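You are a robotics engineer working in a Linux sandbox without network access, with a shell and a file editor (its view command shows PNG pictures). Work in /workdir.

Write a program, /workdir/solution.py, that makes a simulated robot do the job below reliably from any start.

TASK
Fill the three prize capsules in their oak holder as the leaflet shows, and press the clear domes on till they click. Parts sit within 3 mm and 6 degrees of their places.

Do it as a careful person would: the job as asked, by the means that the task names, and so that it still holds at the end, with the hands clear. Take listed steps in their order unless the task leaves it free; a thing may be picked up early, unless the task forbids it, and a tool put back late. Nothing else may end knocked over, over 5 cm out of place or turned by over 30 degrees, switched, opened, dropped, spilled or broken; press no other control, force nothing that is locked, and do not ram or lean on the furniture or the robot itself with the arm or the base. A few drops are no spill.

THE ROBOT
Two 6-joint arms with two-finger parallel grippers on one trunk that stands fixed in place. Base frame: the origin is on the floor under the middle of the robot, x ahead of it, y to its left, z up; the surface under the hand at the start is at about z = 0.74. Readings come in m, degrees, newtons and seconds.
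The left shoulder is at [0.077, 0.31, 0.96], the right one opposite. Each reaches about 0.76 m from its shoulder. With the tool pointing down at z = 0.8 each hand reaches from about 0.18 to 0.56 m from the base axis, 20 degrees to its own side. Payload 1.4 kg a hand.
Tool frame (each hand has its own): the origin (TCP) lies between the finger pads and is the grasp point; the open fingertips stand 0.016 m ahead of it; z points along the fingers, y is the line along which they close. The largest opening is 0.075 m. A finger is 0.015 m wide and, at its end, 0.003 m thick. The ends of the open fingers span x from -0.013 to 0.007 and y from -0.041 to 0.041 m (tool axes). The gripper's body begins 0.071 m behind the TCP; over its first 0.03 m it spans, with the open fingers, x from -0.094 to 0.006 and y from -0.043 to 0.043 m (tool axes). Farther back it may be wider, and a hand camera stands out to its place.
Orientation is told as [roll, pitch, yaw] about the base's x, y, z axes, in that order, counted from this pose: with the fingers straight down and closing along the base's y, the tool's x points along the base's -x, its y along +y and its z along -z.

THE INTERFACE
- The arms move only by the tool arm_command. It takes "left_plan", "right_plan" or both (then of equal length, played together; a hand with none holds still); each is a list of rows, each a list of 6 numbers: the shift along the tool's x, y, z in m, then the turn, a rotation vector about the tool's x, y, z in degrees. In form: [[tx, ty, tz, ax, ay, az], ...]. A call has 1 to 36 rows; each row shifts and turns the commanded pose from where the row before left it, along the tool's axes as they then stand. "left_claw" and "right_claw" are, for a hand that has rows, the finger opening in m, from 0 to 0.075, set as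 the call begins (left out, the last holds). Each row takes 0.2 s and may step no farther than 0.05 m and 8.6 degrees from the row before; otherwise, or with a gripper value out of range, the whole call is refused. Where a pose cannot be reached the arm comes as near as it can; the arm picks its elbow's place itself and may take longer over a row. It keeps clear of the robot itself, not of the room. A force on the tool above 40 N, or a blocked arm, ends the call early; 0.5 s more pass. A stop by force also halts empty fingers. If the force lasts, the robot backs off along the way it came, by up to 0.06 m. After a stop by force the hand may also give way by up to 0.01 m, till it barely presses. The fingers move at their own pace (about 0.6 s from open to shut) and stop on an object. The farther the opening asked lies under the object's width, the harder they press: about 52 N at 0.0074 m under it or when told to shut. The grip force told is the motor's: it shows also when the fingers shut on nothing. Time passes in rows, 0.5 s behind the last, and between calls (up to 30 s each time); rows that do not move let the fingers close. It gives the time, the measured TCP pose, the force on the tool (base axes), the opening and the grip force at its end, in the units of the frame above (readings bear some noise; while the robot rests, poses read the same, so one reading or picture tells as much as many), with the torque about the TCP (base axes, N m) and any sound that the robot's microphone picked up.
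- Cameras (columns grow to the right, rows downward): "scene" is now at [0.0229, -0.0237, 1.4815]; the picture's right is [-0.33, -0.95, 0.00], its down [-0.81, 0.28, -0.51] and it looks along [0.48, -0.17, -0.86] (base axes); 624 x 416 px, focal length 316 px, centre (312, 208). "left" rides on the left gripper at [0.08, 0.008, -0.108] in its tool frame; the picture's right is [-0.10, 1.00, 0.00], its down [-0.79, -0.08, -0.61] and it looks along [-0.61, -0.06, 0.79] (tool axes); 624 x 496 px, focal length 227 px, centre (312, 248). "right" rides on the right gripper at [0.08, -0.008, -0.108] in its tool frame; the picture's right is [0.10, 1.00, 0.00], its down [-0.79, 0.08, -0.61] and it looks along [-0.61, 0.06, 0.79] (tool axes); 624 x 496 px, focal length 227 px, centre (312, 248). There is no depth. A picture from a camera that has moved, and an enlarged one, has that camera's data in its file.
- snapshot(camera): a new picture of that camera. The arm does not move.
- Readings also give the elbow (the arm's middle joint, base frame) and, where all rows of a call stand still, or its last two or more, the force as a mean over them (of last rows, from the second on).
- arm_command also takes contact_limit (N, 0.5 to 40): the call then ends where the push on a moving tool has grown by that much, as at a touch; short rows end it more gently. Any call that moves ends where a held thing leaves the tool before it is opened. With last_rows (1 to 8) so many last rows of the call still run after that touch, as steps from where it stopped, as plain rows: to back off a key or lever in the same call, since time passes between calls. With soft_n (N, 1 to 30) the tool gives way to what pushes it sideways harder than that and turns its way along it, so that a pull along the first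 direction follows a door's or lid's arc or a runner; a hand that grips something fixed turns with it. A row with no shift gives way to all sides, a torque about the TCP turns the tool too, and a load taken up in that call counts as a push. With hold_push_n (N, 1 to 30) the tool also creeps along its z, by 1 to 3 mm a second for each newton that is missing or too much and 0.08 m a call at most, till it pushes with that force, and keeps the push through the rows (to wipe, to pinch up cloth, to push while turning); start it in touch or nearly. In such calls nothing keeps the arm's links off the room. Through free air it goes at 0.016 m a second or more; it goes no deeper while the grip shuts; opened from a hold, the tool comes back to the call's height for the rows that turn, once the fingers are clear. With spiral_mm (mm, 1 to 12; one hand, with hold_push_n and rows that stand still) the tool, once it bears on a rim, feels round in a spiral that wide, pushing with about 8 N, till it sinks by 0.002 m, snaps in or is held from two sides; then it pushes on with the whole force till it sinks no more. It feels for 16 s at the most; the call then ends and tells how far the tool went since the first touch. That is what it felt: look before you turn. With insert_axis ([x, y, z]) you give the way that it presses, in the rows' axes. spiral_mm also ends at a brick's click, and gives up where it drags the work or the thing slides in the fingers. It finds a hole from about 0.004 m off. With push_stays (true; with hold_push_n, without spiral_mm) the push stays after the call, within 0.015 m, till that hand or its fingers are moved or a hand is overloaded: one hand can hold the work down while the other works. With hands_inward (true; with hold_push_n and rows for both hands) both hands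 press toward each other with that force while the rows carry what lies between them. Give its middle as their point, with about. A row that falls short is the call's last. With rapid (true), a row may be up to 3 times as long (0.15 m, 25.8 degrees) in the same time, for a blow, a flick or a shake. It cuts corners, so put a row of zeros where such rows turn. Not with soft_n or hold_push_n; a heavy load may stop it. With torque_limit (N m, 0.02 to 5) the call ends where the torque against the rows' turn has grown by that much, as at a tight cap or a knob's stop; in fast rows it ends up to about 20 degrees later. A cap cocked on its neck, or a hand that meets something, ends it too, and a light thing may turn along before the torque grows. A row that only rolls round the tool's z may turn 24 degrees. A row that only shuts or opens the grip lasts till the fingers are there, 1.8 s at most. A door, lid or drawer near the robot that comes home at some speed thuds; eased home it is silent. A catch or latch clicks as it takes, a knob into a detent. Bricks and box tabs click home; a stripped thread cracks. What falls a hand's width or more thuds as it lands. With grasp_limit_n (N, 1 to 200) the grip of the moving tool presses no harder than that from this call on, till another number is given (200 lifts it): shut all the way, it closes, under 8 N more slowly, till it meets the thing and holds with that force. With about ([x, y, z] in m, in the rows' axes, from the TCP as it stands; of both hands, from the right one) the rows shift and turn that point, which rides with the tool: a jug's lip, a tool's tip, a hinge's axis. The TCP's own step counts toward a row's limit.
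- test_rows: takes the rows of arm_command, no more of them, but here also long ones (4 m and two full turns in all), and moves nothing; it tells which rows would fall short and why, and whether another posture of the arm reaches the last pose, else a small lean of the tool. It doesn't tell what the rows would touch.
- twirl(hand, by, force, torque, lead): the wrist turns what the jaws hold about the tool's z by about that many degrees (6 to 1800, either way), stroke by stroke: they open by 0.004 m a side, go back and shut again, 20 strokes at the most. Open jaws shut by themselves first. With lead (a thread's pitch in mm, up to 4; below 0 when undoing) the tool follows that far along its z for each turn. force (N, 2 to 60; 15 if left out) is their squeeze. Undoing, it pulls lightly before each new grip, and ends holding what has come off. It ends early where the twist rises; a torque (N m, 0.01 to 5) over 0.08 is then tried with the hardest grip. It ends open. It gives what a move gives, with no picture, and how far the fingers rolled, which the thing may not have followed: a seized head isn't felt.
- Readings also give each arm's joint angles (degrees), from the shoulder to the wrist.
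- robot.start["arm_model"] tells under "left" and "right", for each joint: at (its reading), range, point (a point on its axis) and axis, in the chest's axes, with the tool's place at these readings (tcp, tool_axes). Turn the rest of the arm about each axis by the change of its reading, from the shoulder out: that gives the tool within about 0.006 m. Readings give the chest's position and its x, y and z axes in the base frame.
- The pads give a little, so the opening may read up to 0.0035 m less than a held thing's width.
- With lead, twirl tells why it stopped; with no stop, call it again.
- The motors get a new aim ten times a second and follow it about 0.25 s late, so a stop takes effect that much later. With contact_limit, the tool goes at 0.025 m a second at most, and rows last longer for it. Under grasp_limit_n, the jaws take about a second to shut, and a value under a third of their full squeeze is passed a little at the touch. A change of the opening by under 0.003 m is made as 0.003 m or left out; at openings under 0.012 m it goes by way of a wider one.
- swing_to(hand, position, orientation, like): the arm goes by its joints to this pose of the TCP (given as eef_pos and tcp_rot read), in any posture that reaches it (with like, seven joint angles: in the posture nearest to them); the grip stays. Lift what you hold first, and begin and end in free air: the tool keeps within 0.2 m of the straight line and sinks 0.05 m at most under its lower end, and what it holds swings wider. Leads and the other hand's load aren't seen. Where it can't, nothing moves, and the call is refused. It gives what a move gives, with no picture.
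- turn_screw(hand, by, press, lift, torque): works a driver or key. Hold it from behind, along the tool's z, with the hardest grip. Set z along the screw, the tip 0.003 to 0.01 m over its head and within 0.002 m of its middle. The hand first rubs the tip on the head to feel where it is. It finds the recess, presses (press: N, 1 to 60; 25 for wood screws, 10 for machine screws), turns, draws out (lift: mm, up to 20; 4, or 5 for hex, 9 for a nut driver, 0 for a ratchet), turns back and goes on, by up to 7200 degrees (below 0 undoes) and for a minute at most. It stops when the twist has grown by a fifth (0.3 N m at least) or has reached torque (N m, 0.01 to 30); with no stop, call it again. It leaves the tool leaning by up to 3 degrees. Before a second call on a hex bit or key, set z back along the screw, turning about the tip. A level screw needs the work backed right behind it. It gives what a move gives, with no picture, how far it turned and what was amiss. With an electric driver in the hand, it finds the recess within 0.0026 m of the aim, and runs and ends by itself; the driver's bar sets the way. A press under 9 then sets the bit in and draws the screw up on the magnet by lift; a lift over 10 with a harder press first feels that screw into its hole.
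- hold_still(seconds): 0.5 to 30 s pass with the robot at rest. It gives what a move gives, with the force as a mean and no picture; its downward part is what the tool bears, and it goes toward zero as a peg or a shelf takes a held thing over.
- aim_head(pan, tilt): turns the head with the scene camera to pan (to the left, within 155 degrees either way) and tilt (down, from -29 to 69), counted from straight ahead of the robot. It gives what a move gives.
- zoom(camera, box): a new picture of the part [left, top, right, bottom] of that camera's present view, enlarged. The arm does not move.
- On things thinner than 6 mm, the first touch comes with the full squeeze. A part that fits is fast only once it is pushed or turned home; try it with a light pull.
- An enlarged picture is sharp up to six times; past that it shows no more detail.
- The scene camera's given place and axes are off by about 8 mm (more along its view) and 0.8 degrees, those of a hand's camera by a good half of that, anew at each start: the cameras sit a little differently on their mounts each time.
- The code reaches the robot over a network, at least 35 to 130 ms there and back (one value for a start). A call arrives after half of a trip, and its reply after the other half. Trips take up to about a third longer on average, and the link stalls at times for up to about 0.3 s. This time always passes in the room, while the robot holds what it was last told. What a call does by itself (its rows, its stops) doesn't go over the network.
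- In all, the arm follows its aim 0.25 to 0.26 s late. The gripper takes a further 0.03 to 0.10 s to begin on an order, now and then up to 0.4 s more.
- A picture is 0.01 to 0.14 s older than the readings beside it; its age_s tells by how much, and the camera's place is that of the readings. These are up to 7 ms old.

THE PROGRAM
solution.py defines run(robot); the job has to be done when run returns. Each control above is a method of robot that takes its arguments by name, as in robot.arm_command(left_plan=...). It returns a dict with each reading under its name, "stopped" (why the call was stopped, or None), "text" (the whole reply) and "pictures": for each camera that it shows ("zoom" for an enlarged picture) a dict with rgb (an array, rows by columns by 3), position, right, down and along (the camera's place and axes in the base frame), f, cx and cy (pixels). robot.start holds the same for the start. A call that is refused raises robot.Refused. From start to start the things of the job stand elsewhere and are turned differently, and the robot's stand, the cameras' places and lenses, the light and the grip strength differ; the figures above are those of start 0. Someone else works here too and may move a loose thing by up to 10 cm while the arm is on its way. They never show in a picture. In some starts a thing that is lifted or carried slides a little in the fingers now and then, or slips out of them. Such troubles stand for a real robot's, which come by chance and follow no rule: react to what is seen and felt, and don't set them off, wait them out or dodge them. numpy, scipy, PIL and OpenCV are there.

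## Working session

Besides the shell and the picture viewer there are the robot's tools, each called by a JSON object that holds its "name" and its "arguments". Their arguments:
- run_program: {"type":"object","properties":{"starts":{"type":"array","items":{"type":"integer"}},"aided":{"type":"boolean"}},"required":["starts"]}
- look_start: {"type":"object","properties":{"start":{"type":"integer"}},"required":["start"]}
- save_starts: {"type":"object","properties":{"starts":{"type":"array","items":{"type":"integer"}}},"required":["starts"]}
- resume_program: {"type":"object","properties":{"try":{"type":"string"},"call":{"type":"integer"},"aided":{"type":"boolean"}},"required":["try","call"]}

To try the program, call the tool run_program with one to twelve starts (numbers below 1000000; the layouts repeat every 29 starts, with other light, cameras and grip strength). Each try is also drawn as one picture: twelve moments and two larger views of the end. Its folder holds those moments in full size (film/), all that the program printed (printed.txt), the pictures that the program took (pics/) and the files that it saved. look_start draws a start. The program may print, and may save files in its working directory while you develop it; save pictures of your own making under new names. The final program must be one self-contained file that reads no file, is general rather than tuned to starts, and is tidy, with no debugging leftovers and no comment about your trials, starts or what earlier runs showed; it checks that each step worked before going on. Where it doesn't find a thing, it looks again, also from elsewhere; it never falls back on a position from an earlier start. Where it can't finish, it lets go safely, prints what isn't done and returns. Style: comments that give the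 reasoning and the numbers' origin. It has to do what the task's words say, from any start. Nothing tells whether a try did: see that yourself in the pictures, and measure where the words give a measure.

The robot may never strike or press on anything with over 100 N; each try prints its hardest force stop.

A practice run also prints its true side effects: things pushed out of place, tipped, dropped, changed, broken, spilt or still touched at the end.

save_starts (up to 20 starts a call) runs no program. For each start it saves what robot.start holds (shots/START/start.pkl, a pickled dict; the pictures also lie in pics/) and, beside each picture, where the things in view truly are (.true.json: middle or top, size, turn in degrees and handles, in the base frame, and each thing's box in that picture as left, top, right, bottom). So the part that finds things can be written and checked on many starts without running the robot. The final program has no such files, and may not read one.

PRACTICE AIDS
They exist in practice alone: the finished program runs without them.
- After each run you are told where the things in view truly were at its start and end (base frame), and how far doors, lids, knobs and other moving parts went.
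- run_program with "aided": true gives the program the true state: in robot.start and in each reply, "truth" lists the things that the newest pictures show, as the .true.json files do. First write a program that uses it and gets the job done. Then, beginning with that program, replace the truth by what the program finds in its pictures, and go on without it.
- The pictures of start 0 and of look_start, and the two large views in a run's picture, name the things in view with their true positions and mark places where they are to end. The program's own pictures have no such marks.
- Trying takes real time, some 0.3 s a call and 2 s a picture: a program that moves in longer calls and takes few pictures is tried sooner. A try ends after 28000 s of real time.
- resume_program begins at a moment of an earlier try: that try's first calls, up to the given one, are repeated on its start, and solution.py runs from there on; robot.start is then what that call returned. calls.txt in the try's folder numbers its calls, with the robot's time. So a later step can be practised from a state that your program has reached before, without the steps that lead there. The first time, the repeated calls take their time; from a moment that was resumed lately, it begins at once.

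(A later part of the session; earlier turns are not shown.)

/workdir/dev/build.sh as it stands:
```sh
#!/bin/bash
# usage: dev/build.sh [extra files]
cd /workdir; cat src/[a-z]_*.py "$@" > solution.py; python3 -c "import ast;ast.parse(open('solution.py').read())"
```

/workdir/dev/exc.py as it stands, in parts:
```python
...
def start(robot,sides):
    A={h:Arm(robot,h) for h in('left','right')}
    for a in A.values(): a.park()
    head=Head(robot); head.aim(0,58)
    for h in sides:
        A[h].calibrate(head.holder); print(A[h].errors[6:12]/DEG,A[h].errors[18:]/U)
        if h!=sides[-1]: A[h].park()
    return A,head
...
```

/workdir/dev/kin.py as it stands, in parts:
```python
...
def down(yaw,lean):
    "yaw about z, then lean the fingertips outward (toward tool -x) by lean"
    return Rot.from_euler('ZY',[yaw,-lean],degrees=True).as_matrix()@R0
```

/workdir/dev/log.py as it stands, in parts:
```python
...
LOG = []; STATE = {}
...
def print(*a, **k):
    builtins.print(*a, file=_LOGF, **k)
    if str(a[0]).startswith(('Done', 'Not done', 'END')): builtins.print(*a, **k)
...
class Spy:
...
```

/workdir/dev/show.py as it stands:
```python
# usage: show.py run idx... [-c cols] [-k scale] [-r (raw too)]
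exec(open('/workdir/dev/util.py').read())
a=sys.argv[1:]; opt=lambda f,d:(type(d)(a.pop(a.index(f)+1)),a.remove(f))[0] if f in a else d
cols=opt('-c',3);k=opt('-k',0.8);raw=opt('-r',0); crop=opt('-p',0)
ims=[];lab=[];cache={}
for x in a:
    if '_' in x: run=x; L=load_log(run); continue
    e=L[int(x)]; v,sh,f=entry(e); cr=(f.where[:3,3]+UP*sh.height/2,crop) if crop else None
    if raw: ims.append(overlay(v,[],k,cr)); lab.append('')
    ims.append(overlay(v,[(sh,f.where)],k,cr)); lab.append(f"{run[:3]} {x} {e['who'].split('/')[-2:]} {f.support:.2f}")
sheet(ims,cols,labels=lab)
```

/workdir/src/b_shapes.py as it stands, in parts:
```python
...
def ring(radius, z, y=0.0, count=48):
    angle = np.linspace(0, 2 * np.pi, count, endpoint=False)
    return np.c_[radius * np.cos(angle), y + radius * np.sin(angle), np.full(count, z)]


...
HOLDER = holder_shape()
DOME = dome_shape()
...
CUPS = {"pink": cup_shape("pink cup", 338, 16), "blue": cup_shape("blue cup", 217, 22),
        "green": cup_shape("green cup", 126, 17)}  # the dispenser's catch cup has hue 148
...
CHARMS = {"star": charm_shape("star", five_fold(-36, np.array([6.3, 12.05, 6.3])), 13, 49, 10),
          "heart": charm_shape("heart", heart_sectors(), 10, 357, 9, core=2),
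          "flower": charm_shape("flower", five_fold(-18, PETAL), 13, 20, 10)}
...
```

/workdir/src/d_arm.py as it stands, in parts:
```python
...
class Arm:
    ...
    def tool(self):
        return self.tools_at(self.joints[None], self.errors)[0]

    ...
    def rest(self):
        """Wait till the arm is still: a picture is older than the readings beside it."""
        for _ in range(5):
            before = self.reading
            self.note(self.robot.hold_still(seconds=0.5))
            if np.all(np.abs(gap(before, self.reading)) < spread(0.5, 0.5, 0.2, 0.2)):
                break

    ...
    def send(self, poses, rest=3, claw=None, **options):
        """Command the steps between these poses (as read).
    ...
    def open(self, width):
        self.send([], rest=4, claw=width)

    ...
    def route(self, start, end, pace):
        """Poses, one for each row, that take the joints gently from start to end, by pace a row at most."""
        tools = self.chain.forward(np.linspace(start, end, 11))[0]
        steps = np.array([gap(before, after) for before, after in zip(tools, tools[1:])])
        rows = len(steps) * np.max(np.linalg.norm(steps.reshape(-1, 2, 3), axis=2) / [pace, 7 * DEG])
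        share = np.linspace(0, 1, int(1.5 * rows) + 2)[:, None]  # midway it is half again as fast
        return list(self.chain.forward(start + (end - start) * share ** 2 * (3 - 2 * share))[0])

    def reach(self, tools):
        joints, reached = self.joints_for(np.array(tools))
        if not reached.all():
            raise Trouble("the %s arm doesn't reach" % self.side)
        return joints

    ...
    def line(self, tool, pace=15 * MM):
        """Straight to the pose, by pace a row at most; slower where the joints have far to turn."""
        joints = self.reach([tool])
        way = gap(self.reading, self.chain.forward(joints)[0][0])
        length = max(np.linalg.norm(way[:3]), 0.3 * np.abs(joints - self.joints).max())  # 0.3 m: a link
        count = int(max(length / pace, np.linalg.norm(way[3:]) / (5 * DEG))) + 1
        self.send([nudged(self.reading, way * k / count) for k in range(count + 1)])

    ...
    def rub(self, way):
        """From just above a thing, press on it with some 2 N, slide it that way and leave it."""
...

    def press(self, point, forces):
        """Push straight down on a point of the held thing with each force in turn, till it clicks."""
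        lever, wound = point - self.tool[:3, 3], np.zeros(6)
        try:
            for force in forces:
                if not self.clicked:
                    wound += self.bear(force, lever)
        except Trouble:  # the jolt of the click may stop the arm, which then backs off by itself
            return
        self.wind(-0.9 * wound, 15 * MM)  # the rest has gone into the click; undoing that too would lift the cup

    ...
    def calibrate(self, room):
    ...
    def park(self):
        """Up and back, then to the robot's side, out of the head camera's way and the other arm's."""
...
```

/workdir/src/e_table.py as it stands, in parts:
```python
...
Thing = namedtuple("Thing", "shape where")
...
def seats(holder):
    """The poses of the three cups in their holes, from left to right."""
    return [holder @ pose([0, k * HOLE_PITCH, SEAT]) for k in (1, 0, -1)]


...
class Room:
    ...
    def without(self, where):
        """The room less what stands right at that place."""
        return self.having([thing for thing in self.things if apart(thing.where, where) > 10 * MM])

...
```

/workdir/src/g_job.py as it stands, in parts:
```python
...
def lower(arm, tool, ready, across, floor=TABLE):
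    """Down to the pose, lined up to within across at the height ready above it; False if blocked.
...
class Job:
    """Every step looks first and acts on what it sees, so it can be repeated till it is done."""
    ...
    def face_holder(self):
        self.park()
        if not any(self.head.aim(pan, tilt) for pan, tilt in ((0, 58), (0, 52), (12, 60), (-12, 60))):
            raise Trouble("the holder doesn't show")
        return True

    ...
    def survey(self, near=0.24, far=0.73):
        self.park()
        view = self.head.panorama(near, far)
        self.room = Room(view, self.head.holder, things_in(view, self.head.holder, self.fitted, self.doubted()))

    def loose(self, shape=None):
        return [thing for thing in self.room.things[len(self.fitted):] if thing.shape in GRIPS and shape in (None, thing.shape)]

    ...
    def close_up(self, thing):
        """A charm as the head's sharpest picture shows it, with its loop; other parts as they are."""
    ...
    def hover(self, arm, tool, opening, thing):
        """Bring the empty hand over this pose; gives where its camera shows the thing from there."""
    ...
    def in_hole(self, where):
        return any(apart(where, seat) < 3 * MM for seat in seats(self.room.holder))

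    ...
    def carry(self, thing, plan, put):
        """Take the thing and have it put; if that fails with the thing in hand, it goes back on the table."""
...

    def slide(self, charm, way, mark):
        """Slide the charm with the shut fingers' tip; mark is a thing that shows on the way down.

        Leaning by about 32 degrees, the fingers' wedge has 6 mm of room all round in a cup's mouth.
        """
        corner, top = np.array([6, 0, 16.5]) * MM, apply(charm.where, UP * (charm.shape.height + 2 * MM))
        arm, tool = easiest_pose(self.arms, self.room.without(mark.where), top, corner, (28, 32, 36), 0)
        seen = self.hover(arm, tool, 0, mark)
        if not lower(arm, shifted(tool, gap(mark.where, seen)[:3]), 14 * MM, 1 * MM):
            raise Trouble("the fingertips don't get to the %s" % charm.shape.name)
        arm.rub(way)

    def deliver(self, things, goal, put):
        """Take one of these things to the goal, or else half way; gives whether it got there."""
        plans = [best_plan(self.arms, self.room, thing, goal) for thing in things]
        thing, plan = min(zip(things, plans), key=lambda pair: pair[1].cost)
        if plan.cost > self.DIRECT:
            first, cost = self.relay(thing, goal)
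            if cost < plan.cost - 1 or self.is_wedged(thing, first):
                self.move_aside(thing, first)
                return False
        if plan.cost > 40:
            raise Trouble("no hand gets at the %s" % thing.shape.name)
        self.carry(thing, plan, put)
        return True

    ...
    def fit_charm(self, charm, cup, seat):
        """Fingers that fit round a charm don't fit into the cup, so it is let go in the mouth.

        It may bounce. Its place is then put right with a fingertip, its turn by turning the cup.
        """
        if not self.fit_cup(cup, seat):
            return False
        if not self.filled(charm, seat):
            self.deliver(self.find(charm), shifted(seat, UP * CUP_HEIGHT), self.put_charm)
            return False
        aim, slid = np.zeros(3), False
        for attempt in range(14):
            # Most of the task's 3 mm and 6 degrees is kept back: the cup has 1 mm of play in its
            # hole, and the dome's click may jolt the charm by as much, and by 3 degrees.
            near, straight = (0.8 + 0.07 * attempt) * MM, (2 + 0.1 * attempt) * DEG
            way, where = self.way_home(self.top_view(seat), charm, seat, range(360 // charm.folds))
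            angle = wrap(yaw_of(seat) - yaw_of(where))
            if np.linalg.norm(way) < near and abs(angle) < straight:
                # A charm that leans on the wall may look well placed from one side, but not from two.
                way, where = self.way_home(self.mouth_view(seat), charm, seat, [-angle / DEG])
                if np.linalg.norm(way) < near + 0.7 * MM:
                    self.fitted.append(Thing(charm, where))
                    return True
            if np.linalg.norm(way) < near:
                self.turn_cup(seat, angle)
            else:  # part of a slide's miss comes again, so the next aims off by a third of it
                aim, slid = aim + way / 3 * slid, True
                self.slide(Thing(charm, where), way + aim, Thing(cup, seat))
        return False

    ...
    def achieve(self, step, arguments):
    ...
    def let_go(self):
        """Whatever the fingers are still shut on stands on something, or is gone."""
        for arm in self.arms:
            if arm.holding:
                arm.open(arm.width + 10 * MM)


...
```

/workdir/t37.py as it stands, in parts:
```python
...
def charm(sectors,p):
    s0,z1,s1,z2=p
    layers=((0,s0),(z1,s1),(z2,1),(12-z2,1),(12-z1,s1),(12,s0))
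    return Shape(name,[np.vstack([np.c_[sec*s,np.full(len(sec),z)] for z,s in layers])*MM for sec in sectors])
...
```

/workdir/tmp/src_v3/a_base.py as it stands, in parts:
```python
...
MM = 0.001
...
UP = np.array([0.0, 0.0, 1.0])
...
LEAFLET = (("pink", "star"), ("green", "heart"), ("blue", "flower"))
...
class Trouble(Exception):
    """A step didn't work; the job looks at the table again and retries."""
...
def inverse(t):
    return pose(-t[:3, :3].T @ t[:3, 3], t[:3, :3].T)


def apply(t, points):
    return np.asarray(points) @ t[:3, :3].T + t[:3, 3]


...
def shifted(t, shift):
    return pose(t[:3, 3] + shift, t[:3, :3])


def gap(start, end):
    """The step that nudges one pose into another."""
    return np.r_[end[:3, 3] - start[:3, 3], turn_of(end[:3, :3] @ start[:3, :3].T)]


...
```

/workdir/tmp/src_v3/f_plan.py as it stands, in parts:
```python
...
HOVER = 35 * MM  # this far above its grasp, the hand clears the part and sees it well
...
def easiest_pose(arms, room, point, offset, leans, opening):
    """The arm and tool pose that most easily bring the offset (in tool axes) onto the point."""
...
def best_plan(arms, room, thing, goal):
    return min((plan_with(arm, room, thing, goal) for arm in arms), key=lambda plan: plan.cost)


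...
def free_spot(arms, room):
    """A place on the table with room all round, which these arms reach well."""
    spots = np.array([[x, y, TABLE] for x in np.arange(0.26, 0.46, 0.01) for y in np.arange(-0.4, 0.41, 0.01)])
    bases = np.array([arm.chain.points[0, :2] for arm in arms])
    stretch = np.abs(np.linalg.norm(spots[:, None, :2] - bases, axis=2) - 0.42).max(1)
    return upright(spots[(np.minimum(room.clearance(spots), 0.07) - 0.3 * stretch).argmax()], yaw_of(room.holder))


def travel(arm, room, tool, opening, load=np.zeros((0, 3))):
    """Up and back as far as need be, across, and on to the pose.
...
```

```bash
cd /workdir && cat dev/ex14.py; cut -c1-190 runs/048_start29/log.txt | sed -n '/== fit_charm/,$p' | grep -v "settle -> True" | head -30; grep -n "SLIP" runs/048_start{29,31}/log.txt; grep -n "charm_in" runs/048_start31/log.txt | head -5 | cut -c1-200
```

```text
def run(robot):
    np.set_printoptions(linewidth=200, suppress=True, precision=1)
    robot.start['pictures'] = {s: robot.snapshot(camera=s)['pictures'][s] for s in ('left', 'right')}
    HOLDER.creases = HOLDER.creases[:1]
    job = Job(robot); job.face_holder(); job.survey()
    S = seats(job.head.holder); job.fitted = [Thing(CUPS[c], s) for (c, _), s in zip(LEAFLET, S)]
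    job.fitted += [Thing(CHARMS[c], s) for (_, c), s in zip(LEAFLET, S)]
    HOLDER.creases = HOLDER.creases[:1]
    for arm in job.arms: job.calibrate(arm)
    out = []
    for seat, name in zip(S, ('star', 'heart', 'flower')):
        goal = shifted(seat, UP * CUP_SHOULDER)
        def at(arm):
            arm.rest(); T = robot.zoom(camera=arm.side, box=[162, 60, 462, 298])['truth']
            c = [t for t in T if name in t['name']][0]; u = min((t for t in T if t['name'] == 'capsule cup'), key=lambda t: abs(t['centre'][1] - c['centre'][1]))
            d = min((t for t in T if t['name'] == 'capsule dome'), key=lambda t: np.linalg.norm(np.subtract(t['centre'], c['centre'])))
            return np.array([*np.array(c['centre'][:2]) / MM, c['yaw'], *np.array(u['centre'][:2]) / MM, d['centre'][2] / MM])
        def put(dome, plan):
            arm = plan.arm; hold = job.bring(dome, plan)
            job.see_holder(arm, placed(dome, arm.tool @ inverse(hold)))
            for k in range(N):
                s = k % len(SET); height, soft = SET[s]
                hold, g = job.line_up(dome, plan, hold, 14 * MM)
                a = at(arm); tool = shifted(g @ hold, UP * height * MM)
                arm.line(tool, pace=4 * MM); ok = arm.settle(tool, 0.4 * MM, 1.2 * MM)
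                if soft: arm.send([], rest=5, claw=0, grasp_limit_n=soft)
                arm.open(plan.opening - 4 * MM); b = at(arm)
                out.append((name, s, ok, a, b))
                if k == N - 1: break
                lower(arm, g @ plan.hold, 3 * MM, 1 * MM); arm.settle(g @ plan.hold, 0.5 * MM, 2 * MM); arm.close(5); hold = plan.hold
                arm.nod(10 * MM); arm.line(shifted(g @ hold, UP * 18 * MM), pace=5 * MM); arm.send([], rest=5, claw=0, grasp_limit_n=25)
            release(arm, plan.opening)
        try:
            for _ in range(3):
                if job.deliver(job.find(DOME), goal, put): break
        except Exception as e: print('EXC', repr(e)); job.let_go()
        job.fitted.append(Thing(DOME, goal))
    import pickle; pickle.dump(out, open('drop.pkl', 'wb')); print(len(out))
N = 36; SET = [(8.5, 0), (6.5, 2)]
achieve == fit_charm star pink cup   (call 207, t 385, cpu 41)
   [47] g/in_place/sight pink cup sup 0.90 vis 1.00 off [-0.   0.6 -0.3  0.1  0.6  0. ] at [512.2  38.1 750.7] yaw 0.3
   in_place -> True TRUTH [0.51, 0.045, 0.765] yaw 76 tilt 0 cup TRUTH [0.51, 0.045, 0.765] yaw 76 tilt 0
   filled -> False
   survey -> star(462,-54) heart(391,82) flower(529,222) dome(519,-406) dome(659,-345) tube(557,339) dome(328,-207) dome(738,212)
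   [48] find/g/close_up star sup 0.94 vis 1.00 off [ -0.9  -0.2   0.   -0.   -0.  -29.3] at [461.3 -54.6 740. ] yaw 42.7
   loop [ 9. -4.  6. -6. 48.]
   close_up -> yaw -29.3 TRUTH [0.46, -0.048, 0.746] yaw -29 tilt 0
carry star at [461.3 -54.6 740. ] put_charm left cost 1.7 lean 24 goal [512.2  37.5] yaw -8  (call 212, t 385, cpu 44)
   [49] reach_for/hover/sight star sup 0.88 vis 1.00 off [-0.7 -1.   0.1 -0.1  0.2  0.6] at [460.6 -55.6 740.1] yaw -28.7
   close -> width 20.8
SLIP star from [505.5  25.  820.3] -> ([0.509, 0.04, 0.764], 90)
Trying again: forced slip
   [50] g/in_place/sight pink cup sup 0.91 vis 1.00 off [-0.4  0.5  0.3  0.1  0.5  0. ] at [511.7  37.9 751.3] yaw 0.3
   in_place -> True TRUTH [0.51, 0.045, 0.765] yaw 75 tilt 0 cup TRUTH [0.51, 0.045, 0.765] yaw 75 tilt 0
   filled -> True
   [51] fit_charm/top_view/see_holder holder sup 1.00 vis 0.52 off [-1.9 -1.9 -0.9  0.   0.  -0. ] at [510.7 -39.4 739.1] yaw 0.3
   [52] way_home/see_cup/sight pink cup sup 0.77 vis 1.00 off [ 0.5  0.3  1.   0.1 -0.8 -0. ] at [512.6  37.7 752. ] yaw 0.3
   loop [  7. -13.  10.  -6.   4.]
   [53] charm_in hand: rel cup [-2.7 -5. ] yaw 150.0 TRUTH [0.509, 0.04, 0.764] yaw 263 tilt 90 cup [0.51, 0.045, 0.765] ya
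slide [2.7 5. ] pink cup  (call 239, t 440, cpu 45)
   [54] slide/hover/see_holder holder sup 0.82 vis 0.56 off [1.3 1.8 0.4 0.1 0.1 0.2] at [513.9 -35.7 740.4] yaw 0.5
   settle -> False n 4 miss [-0.6 -0.5 -6.2 -0.  -0.1 -0.1] F [-1.8, 0.3, 3.8]
Trying again: the fingertips don't get to the star
   [55] g/in_place/sight pink cup sup 0.92 vis 1.00 off [ 0.2 -0.3  0.3 -0.   0.4 -0. ] at [512.4  37.2 751.3] yaw 0.3
   in_place -> True TRUTH [0.511, 0.044, 0.765] yaw 76 tilt 0 cup TRUTH [0.511, 0.044, 0.765] yaw 76 tilt 0
   filled -> True
   [56] fit_charm/top_view/see_holder holder sup 1.00 vis 0.53 off [-1.4 -0.7 -0.5  0.1  0.  -0. ] at [511.1 -38.2 739.5] yaw 0.3
   [57] way_home/see_cup/sight pink cup sup 0.74 vis 1.00 off [ 1.1 -0.6  1.  -0.2 -0.8  0. ] at [513.3  36.9 752. ] yaw 0.3
   loop [  9. -13.  15.  -4.   1.]
runs/048_start29/log.txt:39:SLIP pink cup from [607.6 107.3 809.2] -> ([0.614, 0.11, 0.754], 0)
runs/048_start29/log.txt:70:SLIP green cup from [513.6  64.6 844.4] -> ([0.51, 0.045, 0.765], 0)
runs/048_start29/log.txt:111:SLIP blue cup from [513.9 -99.  844.4] -> ([0.511, -0.106, 0.765], 0)
runs/048_start29/log.txt:128:SLIP star from [505.5  25.  820.3] -> ([0.509, 0.04, 0.764], 90)
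runs/048_start31/log.txt:39:SLIP pink cup from [475.8 247.1 800.7] -> ([0.457, 0.241, 0.754], 0)
runs/048_start31/log.txt:66:SLIP green cup from [474.5 217.6 837.1] -> ([0.482, 0.225, 0.754], 0)
runs/048_start31/log.txt:93:SLIP blue cup from [586.   72.8 842.2] -> ([0.611, 0.091, 0.754], 0)
runs/048_start31/log.txt:126:SLIP star from [468.2 134.2 819.4] -> ([0.457, 0.144, 0.763], 90)
134:   [51] charm_in hand: rel cup [-0.9 -0.8] yaw -109.0 TRUTH [0.457, 0.144, 0.763] yaw -45 tilt 90 cup [0.46, 0.144, 0.765] ya
146:   [56] charm_in hand: rel cup [ 3.6 -0.5] yaw -103.0 TRUTH [0.461, 0.144, 0.763] yaw -38 tilt 90 cup [0.459, 0.145, 0.765] y
158:   [61] charm_in hand: rel cup [2.7 0.1] yaw -103.0 TRUTH [0.461, 0.145, 0.763] yaw -38 tilt 90 cup [0.46, 0.144, 0.765] ya
170:   [66] charm_in hand: rel cup [2.6 0.3] yaw -103.0 TRUTH [0.461, 0.145, 0.763] yaw -39 tilt 90 cup [0.46, 0.145, 0.765] ya
182:   [71] charm_in hand: rel cup [1.5 1.3] yaw -103.0 TRUTH [0.46, 0.147, 0.763] yaw -39 tilt 90 cup [0.46, 0.145, 0.765] ya
```

```bash
cd /workdir && export OMP_NUM_THREADS=1 OPENBLAS_NUM_THREADS=1 && python3 dev/show.py 048_start29 53 58 048_start31 51 56 -c 4 -k 0.5 -r 1; sed -n 70,110p runs/048_start29/log.txt | grep -v "settle -> True" | cut -c1-170 | grep -E "carry |!!|close|Trying|survey"
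```

```text
Trying again: forced slip
   survey -> blue(559,167) green(479,165) star(462,-54) heart(391,82) flower(529,223) dome(519,-406) dome(659,-345) dome(328,-207) tube(557,339) dome(738,212)
carry green cup at [479.9 166.  740. ] put_cup left cost 1.3 lean 24 goal [512.6 -37.5] yaw -19  (call 141, t 251, cpu 31)
   close -> width 42.8
   !! call 153 arm_command stopped in row 4 (left hand): the held thing left the tool; the commanded pose is now the measured one ['stopped in row 4 (left hand): the held
Trying again: the left arm was stopped: stopped in row 4 (left hand): the held thing left the tool; the commanded pose is now the measured one
   survey -> blue(559,167) green(491,158) star(463,-55) heart(391,82) flower(529,222) dome(519,-406) dome(659,-345) dome(329,-207) tube(557,339) dome(738,212)
carry green cup at [491.4 158.6 740. ] put_cup left cost 1.2 lean 24 goal [512.6 -37.5] yaw -19  (call 159, t 287, cpu 34)
   close -> width 41.8
   !! call 178 arm_command stopped in row 5 (left hand): the held thing left the tool; the commanded pose is now the measured one ['stopped in row 5 (left hand): the held
Trying again: the left arm was stopped: stopped in row 5 (left hand): the held thing left the tool; the commanded pose is now the measured one
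   survey -> blue(560,167) star(461,-54) heart(391,82) flower(529,222) dome(518,-407) dome(659,-345) dome(329,-207) tube(557,339) dome(738,212)
carry blue cup at [560.2 167.8 740. ] put_cup left cost 2.4 lean 32 goal [ 512.9 -112.5] yaw -28  (call 186, t 337, cpu 40)
   close -> width 43.1
```

View /workdir/tmp/m.png

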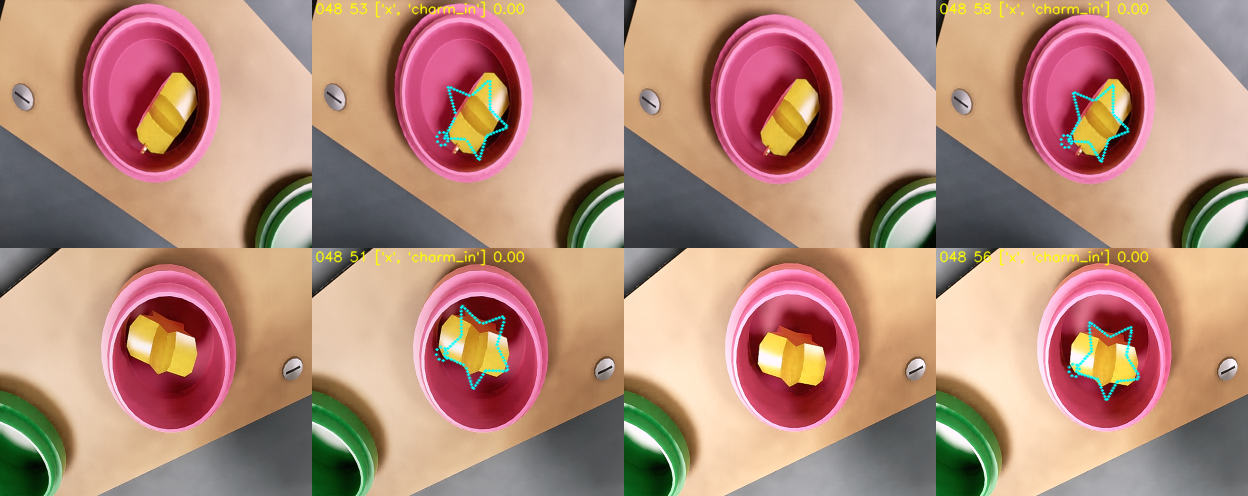

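```bash
cd /workdir && cp -r src tmp/src_v4 && python3 - <<'E'
p='src/g_job.py'; s=open(p).read()
old=s[s.index("        if not lower(arm, shifted(tool, gap(mark.where, seen)[:3]), 14 * MM, 1 * MM):"):s.index("    def deliver(")]
new='''        if lower(arm, shifted(tool, gap(mark.where, seen)[:3]), 14 * MM, 1 * MM):
            arm.rub(way)
        elif self.in_hole(mark.where):  # it has come down on its edge, and so stands higher
            arm.stir(way)
        else:
            raise Trouble("the fingertips don't get to the %s" % charm.shape.name)

'''
s=s.replace(old,new); open(p,'w').write(s)
p='src/d_arm.py'; s=open(p).read()
s=s.replace('''    def press(self, point, forces):''','''    def stir(self, way):
        """From the top of a thing, circle a little lower round a point that way off, to tip it over."""
        middle = shifted(self.tool, way - UP * 4 * MM)
        for step in ring(7 * MM, 0, count=6):
            self.line(shifted(middle, step), pace=2 * MM)
        self.line(shifted(middle, UP * HOVER))

    def press(self, point, forces):''')
open(p,'w').write(s)
E
cat > dev/ex16.py <<'E'

def _resumed(robot):
    robot = Spy(robot)
    robot.start['pictures'] = {s: robot.snapshot(camera=s)['pictures'][s] for s in ('left', 'right')}
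    creases = HOLDER.creases; HOLDER.creases = creases[:1]
    job = Job(robot)
    for arm in job.arms:
        if arm.tool[2, 3] < 0.86: arm.line(shifted(arm.tool, UP * 0.05))
    job.face_holder(); job.survey()
    S = seats(job.head.holder); job.fitted = [Thing(CUPS[c], s) for (c, _), s in zip(LEAFLET, S)]
    for arm in job.arms: job.calibrate(arm)
    HOLDER.creases = creases
    return job, S
def run(robot):
    try:
        job, S = _resumed(robot)
        print('Done' if job.achieve(job.fit_charm, (CHARMS['star'], CUPS['pink'], S[0])) else 'Not done')
        job.park()
    finally: pickle.dump(LOG, open('log.pkl', 'wb'))
E
dev/build.sh dev/log.py dev/ex16.py; grep -n "" runs/048_start29/calls.txt | sed -n 222,232p | cut -c1-100;  sed -n 126,133p runs/048_start31/log.txt | cut -c1-150; grep -n "^slide\|^turn" runs/048_start31/log.txt | head -3
```

```text
222:222 411.1 s arm_command
223:223 412.9 s arm_command
224:224 415.2 s arm_command
225:225 416.6 s arm_command
226:226 417.7 s hold_still
227:227 417.7 s snapshot
228:228 417.8 s snapshot
229:229 419.4 s hold_still
230:230 421.1 s arm_command
231:231 428.9 s arm_command
232:232 429.9 s arm_command
SLIP star from [468.2 134.2 819.4] -> ([0.457, 0.144, 0.763], 90)
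Trying again: forced slip
   [48] g/in_place/sight pink cup sup 0.85 vis 1.00 off [-0.4 -0.2 -0.3  0.1  0.3 -0. ] at [464.3 137.9 750.7] yaw 0.1
   in_place -> True TRUTH [0.46, 0.144, 0.765] yaw -79 tilt 0 cup TRUTH [0.46, 0.144, 0.765] yaw -79 tilt 0
   filled -> True
   [49] fit_charm/top_view/see_holder holder sup 1.00 vis 0.44 off [-0.3 -0.2  0.3 -0.  -0.  -0.1] at [464.5  62.8 740.3] yaw -0.0
   [50] way_home/see_cup/sight pink cup sup 0.94 vis 1.00 off [-0.7 -0.2  0.4  0.3  0.4  0. ] at [464.  137.9 751.4] yaw 0.1
   loop [ -9.  -7.   7.  25. -10.]
135:slide [0.9 0.8] pink cup  (call 246, t 463, cpu 50)
147:slide [-3.6  0.5] pink cup  (call 264, t 497, cpu 51)
159:slide [-2.7 -0.1] pink cup  (call 281, t 530, cpu 53)
```

{"name": "resume_program", "arguments": {"try": "048_start29", "call": 232, "aided": true}}

```text
start 29: the program ran to its end; ended at 959 s after 284 calls; force stops 0; side effects: none; picture: runs/049_start29/film.png
truly, at the start (base frame, m): capsule cup middle [0.637, 0.135, 0.754], turned -1.0 degrees; puffy star charm middle [0.46, -0.048, 0.746], turned -119.0 degrees; capsule cup middle [0.448, 0.219, 0.754], turned 127.0 degrees; puffy heart charm middle [0.39, 0.09, 0.746], turned 45.0 degrees; capsule cup middle [0.554, 0.163, 0.754], turned -105.0 degrees; puffy flower charm middle [0.524, 0.231, 0.746], turned -58.0 degrees; capsule dome middle [0.516, -0.4, 0.754], turned -139.0 degrees; capsule dome middle [0.659, -0.34, 0.754], turned -102.0 degrees; capsule dome middle [0.326, -0.2, 0.754], turned -52.0 degrees; gumball bead middle [0.475, 0.445, 0.764], turned -90.0 degrees; gumball bead middle [0.475, 0.495, 0.764], turned -90.0 degrees; gumball bead middle [0.475, 0.395, 0.764], turned -90.0 degrees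; bead rest middle [0.475, 0.445, 0.747], turned -90.0 degrees; dispenser tube middle [0.555, 0.345, 0.781], turned -90.0 degrees; dispenser lid middle [0.555, 0.42, 0.746], turned -90.0 degrees; catch cup middle [0.555, 0.495, 0.749], turned -90.0 degrees
truly, at the end (base frame, m): capsule cup middle [0.51, 0.045, 0.765], turned -131.0 degrees; puffy star charm middle [0.512, 0.046, 0.76], turned 90.0 degrees; capsule cup middle [0.509, -0.031, 0.765], turned -124.0 degrees; puffy heart charm middle [0.39, 0.09, 0.746], turned 45.0 degrees; capsule cup middle [0.511, -0.106, 0.765], turned -123.0 degrees; puffy flower charm middle [0.524, 0.231, 0.746], turned -58.0 degrees; capsule dome middle [0.516, -0.4, 0.754], turned -139.0 degrees; capsule dome middle [0.659, -0.34, 0.754], turned -102.0 degrees; capsule dome middle [0.326, -0.2, 0.754], turned -52.0 degrees; gumball bead middle [0.475, 0.495, 0.764], turned -90.0 degrees; gumball bead middle [0.475, 0.445, 0.764], turned -90.0 degrees; bead rest middle [0.475, 0.445, 0.747], turned -90.0 degrees; gumball bead middle [0.475, 0.395, 0.764], turned -90.0 degrees; catch cup middle [0.555, 0.495, 0.749], turned -90.0 degrees; dispenser lid middle [0.555, 0.42, 0.746], turned -90.0 degrees; dispenser tube middle [0.555, 0.345, 0.781], turned -90.0 degrees
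Done
```

{"name": "resume_program", "arguments": {"try": "048_start31", "call": 239, "aided": true}}

```text
start 31: the program ran to its end; ended at 976 s after 297 calls; force stops 0; side effects: none; picture: runs/050_start31/film.png
truly, at the start (base frame, m): capsule cup middle [0.48, 0.258, 0.754], turned -154.0 degrees; capsule cup middle [0.425, 0.371, 0.754], turned -136.0 degrees; puffy heart charm middle [0.375, 0.146, 0.746], turned 9.0 degrees; capsule cup middle [0.64, 0.143, 0.754], turned -78.0 degrees; puffy flower charm middle [0.385, -0.111, 0.746], turned -123.0 degrees; capsule dome middle [0.542, -0.018, 0.754], turned -100.0 degrees; capsule dome middle [0.375, -0.225, 0.754], turned 42.0 degrees; capsule dome middle [0.519, -0.107, 0.754], turned -122.0 degrees; dispenser tube middle [0.505, 0.445, 0.781], turned -90.0 degrees; gumball bead middle [0.425, 0.495, 0.764], turned -90.0 degrees; puffy butterfly charm middle [0.551, 0.04, 0.746], turned -78.0 degrees; gumball bead middle [0.425, 0.545, 0.764], turned -90.0 degrees; bead rest middle [0.425, 0.545, 0.747], turned -90.0 degrees; dispenser lid middle [0.505, 0.52, 0.746], turned -90.0 degrees; gumball bead middle [0.425, 0.595, 0.764], turned -90.0 degrees
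truly, at the end (base frame, m): capsule cup middle [0.46, 0.144, 0.765], turned 152.0 degrees; puffy star charm middle [0.461, 0.145, 0.76], turned -91.0 degrees; capsule cup middle [0.459, 0.07, 0.765], turned -110.0 degrees; puffy heart charm middle [0.375, 0.146, 0.746], turned 9.0 degrees; capsule cup middle [0.46, -0.006, 0.765], turned -75.0 degrees; puffy flower charm middle [0.385, -0.111, 0.746], turned -123.0 degrees; capsule dome middle [0.542, -0.018, 0.754], turned -100.0 degrees; capsule dome middle [0.375, -0.225, 0.754], turned 42.0 degrees; capsule dome middle [0.519, -0.107, 0.754], turned -122.0 degrees; gumball bead middle [0.425, 0.545, 0.764], turned -90.0 degrees; gumball bead middle [0.425, 0.495, 0.764], turned -90.0 degrees; gumball bead middle [0.425, 0.595, 0.764], turned -90.0 degrees; bead rest middle [0.425, 0.545, 0.747], turned -90.0 degrees; dispenser tube middle [0.505, 0.445, 0.781], turned -90.0 degrees; dispenser lid middle [0.505, 0.52, 0.746], turned -90.0 degrees; catch cup middle [0.505, 0.595, 0.749], turned -90.0 degrees
Done
```

```bash
cd /workdir && for r in 049_start29 050_start31; do echo == $r; grep -E "charm_in|^slide|^turn|False|Trying|loop" runs/$r/log.txt | cut -c1-130 | tail -22; done; grep -o '"name": "puffy star[^}]*' runs/049_start29/pics/*true.json 2>/dev/null | tail -1
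```

```text
== 049_start29
   loop [ 0. 92. 10. -2. -8.]
   [32] charm_in hand: rel cup [-0.6  1.1] yaw 112.0 TRUTH [0.51, 0.047, 0.76] yaw -68 tilt 180 cup [0.511, 0.045, 0.765] y
slide [ 0.6 -0.8] pink cup  (call 148, t 698, cpu 21)
   loop [ -1.  81.  12.  -4. -10.]
   [36] charm_in hand: rel cup [-1.1  1.2] yaw 112.0 TRUTH [0.509, 0.047, 0.76] yaw -68 tilt 180 cup [0.511, 0.045, 0.765] y
slide [ 1.4 -1.3] pink cup  (call 169, t 736, cpu 23)
   loop [ -0. 105.   7.  -1.  12.]
   [40] charm_in hand: rel cup [0.4 0.5] yaw 112.0 TRUTH [0.511, 0.047, 0.76] yaw -68 tilt 180 cup [0.511, 0.045, 0.765] y
turn_cup -112.0  (call 195, t 781, cpu 25)
   loop [89.  9. -1. -1. 14.]
   [44] charm_in hand: rel cup [ 1.3 -1.3] yaw 36.0 TRUTH [0.513, 0.045, 0.76] yaw 216 tilt 180 cup [0.511, 0.045, 0.765] y
slide [-1.5  1.7] pink cup  (call 217, t 826, cpu 27)
   loop [75. 19. 13.  4. -2.]
   [48] charm_in hand: rel cup [-0.9  0. ] yaw 36.0 TRUTH [0.511, 0.046, 0.76] yaw 216 tilt 180 cup [0.511, 0.045, 0.765] y
turn_cup -36.0  (call 238, t 865, cpu 28)
   loop [126.  15.   5.   9.   7.]
   [52] charm_in hand: rel cup [0.1 0. ] yaw 3.0 TRUTH [0.511, 0.046, 0.76] yaw 183 tilt 180 cup [0.51, 0.046, 0.765] ya
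turn_cup -3.0  (call 259, t 908, cpu 30)
   loop [123.  18.   9.   9.   5.]
   [56] charm_in hand: rel cup [0.1 0.2] yaw 0.0 TRUTH [0.512, 0.046, 0.76] yaw 180 tilt 180 cup [0.51, 0.045, 0.765] ya
   loop [12.  7.  0.  0.  8.]
   [58] charm_in head: rel cup [0.6 0.1] yaw -0.0 TRUTH [0.512, 0.046, 0.76] yaw 180 tilt 180 cup [0.51, 0.045, 0.765] ya
== 050_start31
slide [-4.3  3.6] pink cup  (call 153, t 723, cpu 28)
   settle -> False n 4 miss [-9.4  1.9 -5.2  0.3  0.4  0.2] F [-0.2, -0.4, 1.3]
   loop [-8. -0. -2. -8. 23.]
   [36] charm_in hand: rel cup [-0.1  2.1] yaw -30.0 TRUTH [0.459, 0.146, 0.763] yaw 42 tilt 90 cup [0.46, 0.145, 0.765] ya
slide [-2.6 -1.5] pink cup  (call 175, t 765, cpu 30)
   settle -> False n 3 miss [-7.   6.5 -8.7  0.8  0.   0.3] F [-1.5, -0.3, 3.1]
   loop [12. 47. -2. -7. 12.]
   [40] charm_in hand: rel cup [1.1 1.9] yaw 143.0 TRUTH [0.461, 0.148, 0.76] yaw 143 tilt 0 cup [0.461, 0.145, 0.765] y
slide [-4.2 -2. ] pink cup  (call 196, t 801, cpu 32)
   loop [-1. -6. 23.  9.  8.]
   [44] charm_in hand: rel cup [-2.8 -1.7] yaw 144.0 TRUTH [0.457, 0.144, 0.76] yaw 143 tilt 0 cup [0.461, 0.145, 0.765] y
slide [0.7 2.2] pink cup  (call 218, t 835, cpu 33)
   loop [ 6. -6. 49.  3.  2.]
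   [48] charm_in hand: rel cup [-0.9 -0.8] yaw 144.0 TRUTH [0.459, 0.145, 0.76] yaw 143 tilt 0 cup [0.461, 0.145, 0.765] y
turn_cup -144.0  (call 247, t 878, cpu 36)
   loop [50.  3. 10. -5.  6.]
   [52] charm_in hand: rel cup [-0.9  0.6] yaw 69.0 TRUTH [0.46, 0.146, 0.76] yaw 69 tilt 0 cup [0.46, 0.144, 0.765] ya
turn_cup -69.0  (call 271, t 923, cpu 38)
   loop [96. -2.  4.  1. -7.]
   [56] charm_in hand: rel cup [0.3 1. ] yaw 0.0 TRUTH [0.461, 0.145, 0.76] yaw -1 tilt 0 cup [0.46, 0.144, 0.765] ya
   loop [19. -9.  0.  0. -3.]
   [58] charm_in head: rel cup [0.3 0.9] yaw 0.0 TRUTH [0.461, 0.145, 0.76] yaw -1 tilt 0 cup [0.46, 0.144, 0.765] ya
```

```bash
cd /workdir && python3 - <<'E'
p='src/g_job.py'; s=open(p).read()
old=s[s.index("    def slide(self"):s.index("    def deliver(")]
new='''    def slide(self, charm, way, mark):
        """Slide the charm with the shut fingers' tip; gives False if the tip didn't get down to it.

        Leaning by about 32 degrees, the fingers' wedge has 6 mm of room all round in a cup's mouth.
        mark is a thing that shows on the way down.
        """
        corner, top = np.array([6, 0, 16.5]) * MM, apply(charm.where, UP * (charm.shape.height + 2 * MM))
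        arm, tool = easiest_pose(self.arms, self.room.without(mark.where), top, corner, (28, 32, 36), 0)
        seen = self.hover(arm, tool, 0, mark)
        reached = lower(arm, shifted(tool, gap(mark.where, seen)[:3]), 14 * MM, 1 * MM)
        if reached:
            arm.rub(way)
        elif self.in_hole(mark.where):  # it has come down on its edge, and so stands higher
            arm.stir(way)
        return reached

'''
s=s.replace(old,new)
s=s.replace('''                aim, slid = aim + way / 3 * slid, True
                self.slide(Thing(charm, where), way + aim, Thing(cup, seat))
''','''                aim = (aim + way / 3) * slid
                slid = self.slide(Thing(charm, where), way + aim, Thing(cup, seat))
''')
open(p,'w').write(s)
E
cat > dev/ex17.py <<'E'

def run(robot):
    robot = Spy(robot); job = Job(robot); rng = np.random.default_rng(); out = []
    job.face_holder()
    for arm in job.arms: job.calibrate(arm)
    def drop(shape, plan):
        arm = plan.arm; h = rng.uniform(35, 75) * MM; a = rng.uniform(0, 6.28); d = np.array([np.cos(a), np.sin(a), 0])
        tool = shifted(plan.goal @ plan.hold, UP * h)
        travel(arm, job.room, shifted(tool, -d * 0.04), arm.width, apply(inverse(plan.hold), shape.points[::7]))
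        poses = arm.route(arm.joints, arm.reach([shifted(tool, d * 0.04)])[0], 25 * MM)
        arm.send(poses[:3], rest=0); arm.send(poses[2:], claw=arm.width + 6 * MM); arm.rest(); job.park()
        T = [t for t in robot.snapshot(camera='scene')['truth'] if shape.name.split()[-1] in t['name'] and 'catch' not in t['name']]
        t = min(T, key=lambda t: np.linalg.norm(np.array(t['centre'][:2]) - tool[:2, 3]))
        out.append((shape.name.split()[-1], int(h / MM), t['tilt'], int(np.linalg.norm(np.array(t['centre'][:2]) - tool[:2, 3]) / MM))); print('DROP', out[-1])
        if 20 < t['tilt'] < (160 if shape in CHARMS.values() else 200): bad.append(np.array(t['centre'][:2]))
    bad = []
    for shape in [DOME] * 14 + list(CUPS.values()) * 3 + list(CHARMS.values()) * 3:
        try:
            job.survey()
            things = [job.close_up(t) for t in job.loose(shape) if all(np.linalg.norm(t.where[:2, 3] - b) > 0.03 for b in bad)]
            if not things: continue
            plans = [best_plan(job.arms, job.room, t, free_spot(job.arms, job.room.without(t.where))) for t in things]
            t, p = min(zip(things, plans), key=lambda x: x[1].cost)
            if p.cost < 10: job.carry(t, p, drop)
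        except Exception as e: print('EXC', repr(e)); job.let_go()
    builtins.print(out); pickle.dump(LOG, open('log.pkl', 'wb'))
E
dev/build.sh dev/log.py dev/ex17.py
```

```text
(no output)
```

{"name": "run_program", "arguments": {"starts": [1,3], "aided": true}}

```text
start 1: the program ran to its end; ended at 1371 s after 653 calls; force stops 0; side effects: none; picture: runs/051_start1/film.png
truly, at the start (base frame, m): capsule cup middle [0.278, 0.215, 0.754], turned 48.0 degrees; puffy star charm middle [0.59, 0.282, 0.746], turned 76.0 degrees; capsule cup middle [0.422, 0.224, 0.754], turned 36.0 degrees; puffy heart charm middle [0.385, -0.135, 0.746], turned 124.0 degrees; capsule cup middle [0.571, 0.404, 0.754], turned -153.0 degrees; puffy flower charm middle [0.473, 0.36, 0.746], turned 7.0 degrees; capsule dome middle [0.339, 0.066, 0.754], turned 111.0 degrees; capsule dome middle [0.563, -0.272, 0.754], turned -7.0 degrees; capsule dome middle [0.538, -0.083, 0.754], turned -39.0 degrees; dispenser tube middle [0.505, 0.445, 0.781], turned -90.0 degrees; gumball bead middle [0.425, 0.495, 0.764], turned -90.0 degrees; gumball bead middle [0.425, 0.545, 0.764], turned -90.0 degrees; bead rest middle [0.425, 0.545, 0.747], turned -90.0 degrees; dispenser lid middle [0.505, 0.52, 0.746], turned -90.0 degrees; puffy butterfly charm middle [0.551, 0.04, 0.746], turned -78.0 degrees; gumball bead middle [0.425, 0.595, 0.764], turned -90.0 degrees
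truly, at the end (base frame, m): capsule cup middle [0.37, -0.01, 0.754], turned 12.0 degrees; puffy star charm middle [0.258, 0.087, 0.75], turned -129.0 degrees; capsule cup middle [0.311, 0.171, 0.754], turned -11.0 degrees; puffy heart charm middle [0.363, -0.131, 0.746], turned -71.0 degrees; capsule cup middle [0.397, 0.117, 0.754], turned -35.0 degrees; puffy flower charm middle [0.267, -0.127, 0.746], turned -91.0 degrees; capsule dome middle [0.358, 0.069, 0.754], turned 111.0 degrees; capsule dome middle [0.297, 0.005, 0.754], turned -57.0 degrees; capsule dome middle [0.289, -0.038, 0.754], turned 83.0 degrees; gumball bead middle [0.425, 0.545, 0.764], turned -90.0 degrees; gumball bead middle [0.425, 0.495, 0.764], turned -90.0 degrees; gumball bead middle [0.425, 0.595, 0.764], turned -90.0 degrees; bead rest middle [0.425, 0.545, 0.747], turned -90.0 degrees; dispenser tube middle [0.505, 0.445, 0.781], turned -90.0 degrees; dispenser lid middle [0.505, 0.52, 0.746], turned -90.0 degrees; catch cup middle [0.505, 0.595, 0.749], turned -90.0 degrees
[('dome', 73, 16, 146), ('dome', 35, 0, 16), ('dome', 52, 180, 46), ('dome', 41, 0, 40), ('dome', 72, 0, 20), ('dome', 59, 0, 31), ('dome', 59, 0, 19), ('dome', 42, 0, 24), ('dome', 35, 0, 22), ('dome', 70, 0, 27), ('dome', 39, 0, 14), ('dome', 41, 0, 30), ('dome', 66, 180, 66), ('dome', 45, 0, 14), ('cup', 70, 0, 5), ('cup', 46, 0, 5), ('cup', 57, 0, 24), ('cup', 59, 0, 18), ('cup', 74, 180, 75), ('cup', 54, 0, 12), ('cup', 63, 0, 23), ('cup', 42, 0, 17), ('star', 51, 90, 16), ('heart', 55, 0, 14), ('flower', 59, 0, 23), ('heart', 61, 0, 29), ('flower', 49, 0, 23), ('heart', 51, 0, 27), ('flower', 61, 0, 23)]

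start 3: the program ran to its end; ended at 1368 s after 654 calls; force stops 0; side effects: none; picture: runs/051_start3/film.png
truly, at the start (base frame, m): capsule cup middle [0.342, 0.296, 0.754], turned -42.0 degrees; puffy star charm middle [0.531, -0.028, 0.746], turned 28.0 degrees; capsule cup middle [0.454, 0.291, 0.754], turned 119.0 degrees; puffy heart charm middle [0.357, 0.004, 0.746], turned 118.0 degrees; capsule cup middle [0.535, 0.244, 0.754], turned 60.0 degrees; puffy flower charm middle [0.34, 0.089, 0.746], turned 54.0 degrees; capsule dome middle [0.566, 0.118, 0.754], turned -143.0 degrees; capsule dome middle [0.502, -0.204, 0.754], turned 42.0 degrees; capsule dome middle [0.521, -0.094, 0.754], turned 71.0 degrees; dispenser tube middle [0.505, 0.445, 0.781], turned -90.0 degrees; gumball bead middle [0.425, 0.495, 0.764], turned -90.0 degrees; gumball bead middle [0.425, 0.545, 0.764], turned -90.0 degrees; bead rest middle [0.425, 0.545, 0.747], turned -90.0 degrees; puffy butterfly charm middle [0.551, 0.04, 0.746], turned -78.0 degrees; dispenser lid middle [0.505, 0.52, 0.746], turned -90.0 degrees; gumball bead middle [0.425, 0.595, 0.764], turned -90.0 degrees
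truly, at the end (base frame, m): capsule cup middle [0.345, 0.036, 0.754], turned -100.0 degrees; puffy star charm middle [0.457, -0.127, 0.746], turned -97.0 degrees; capsule cup middle [0.284, 0.03, 0.761], turned 42.0 degrees; puffy heart charm middle [0.386, -0.02, 0.746], turned -89.0 degrees; capsule cup middle [0.321, 0.125, 0.754], turned -87.0 degrees; puffy flower charm middle [0.466, -0.391, 0.746], turned -176.0 degrees; capsule dome middle [0.337, -0.15, 0.754], turned 138.0 degrees; capsule dome middle [0.294, -0.048, 0.754], turned -38.0 degrees; capsule dome middle [0.339, -0.091, 0.754], turned -84.0 degrees; gumball bead middle [0.425, 0.545, 0.764], turned -90.0 degrees; gumball bead middle [0.425, 0.495, 0.764], turned -90.0 degrees; gumball bead middle [0.425, 0.595, 0.764], turned -90.0 degrees; pen leaflet middle [0.756, -0.35, 0.873], turned 90.0 degrees; bead rest middle [0.425, 0.545, 0.747], turned -90.0 degrees; dispenser tube middle [0.505, 0.445, 0.781], turned -90.0 degrees; dispenser lid middle [0.505, 0.52, 0.746], turned -90.0 degrees
[('dome', 50, 0, 24), ('dome', 43, 0, 36), ('dome', 40, 0, 34), ('dome', 35, 0, 19), ('dome', 40, 0, 16), ('dome', 71, 0, 20), ('dome', 62, 0, 44), ('dome', 45, 0, 37), ('dome', 43, 0, 37), ('dome', 63, 0, 32), ('dome', 73, 0, 10), ('dome', 58, 180, 62), ('dome', 57, 0, 9), ('dome', 54, 180, 62), ('cup', 65, 171, 87), ('cup', 63, 0, 27), ('cup', 41, 72, 31), ('cup', 52, 0, 18), ('cup', 50, 180, 40), ('star', 49, 0, 22), ('heart', 69, 0, 24), ('flower', 69, 0, 16), ('star', 56, 0, 40), ('heart', 55, 0, 38), ('flower', 45, 0, 15), ('star', 50, 0, 40), ('heart', 69, 0, 31)]
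```

```bash
cd /workdir && dev/build.sh dev/log.py
```

```text
(no output)
```

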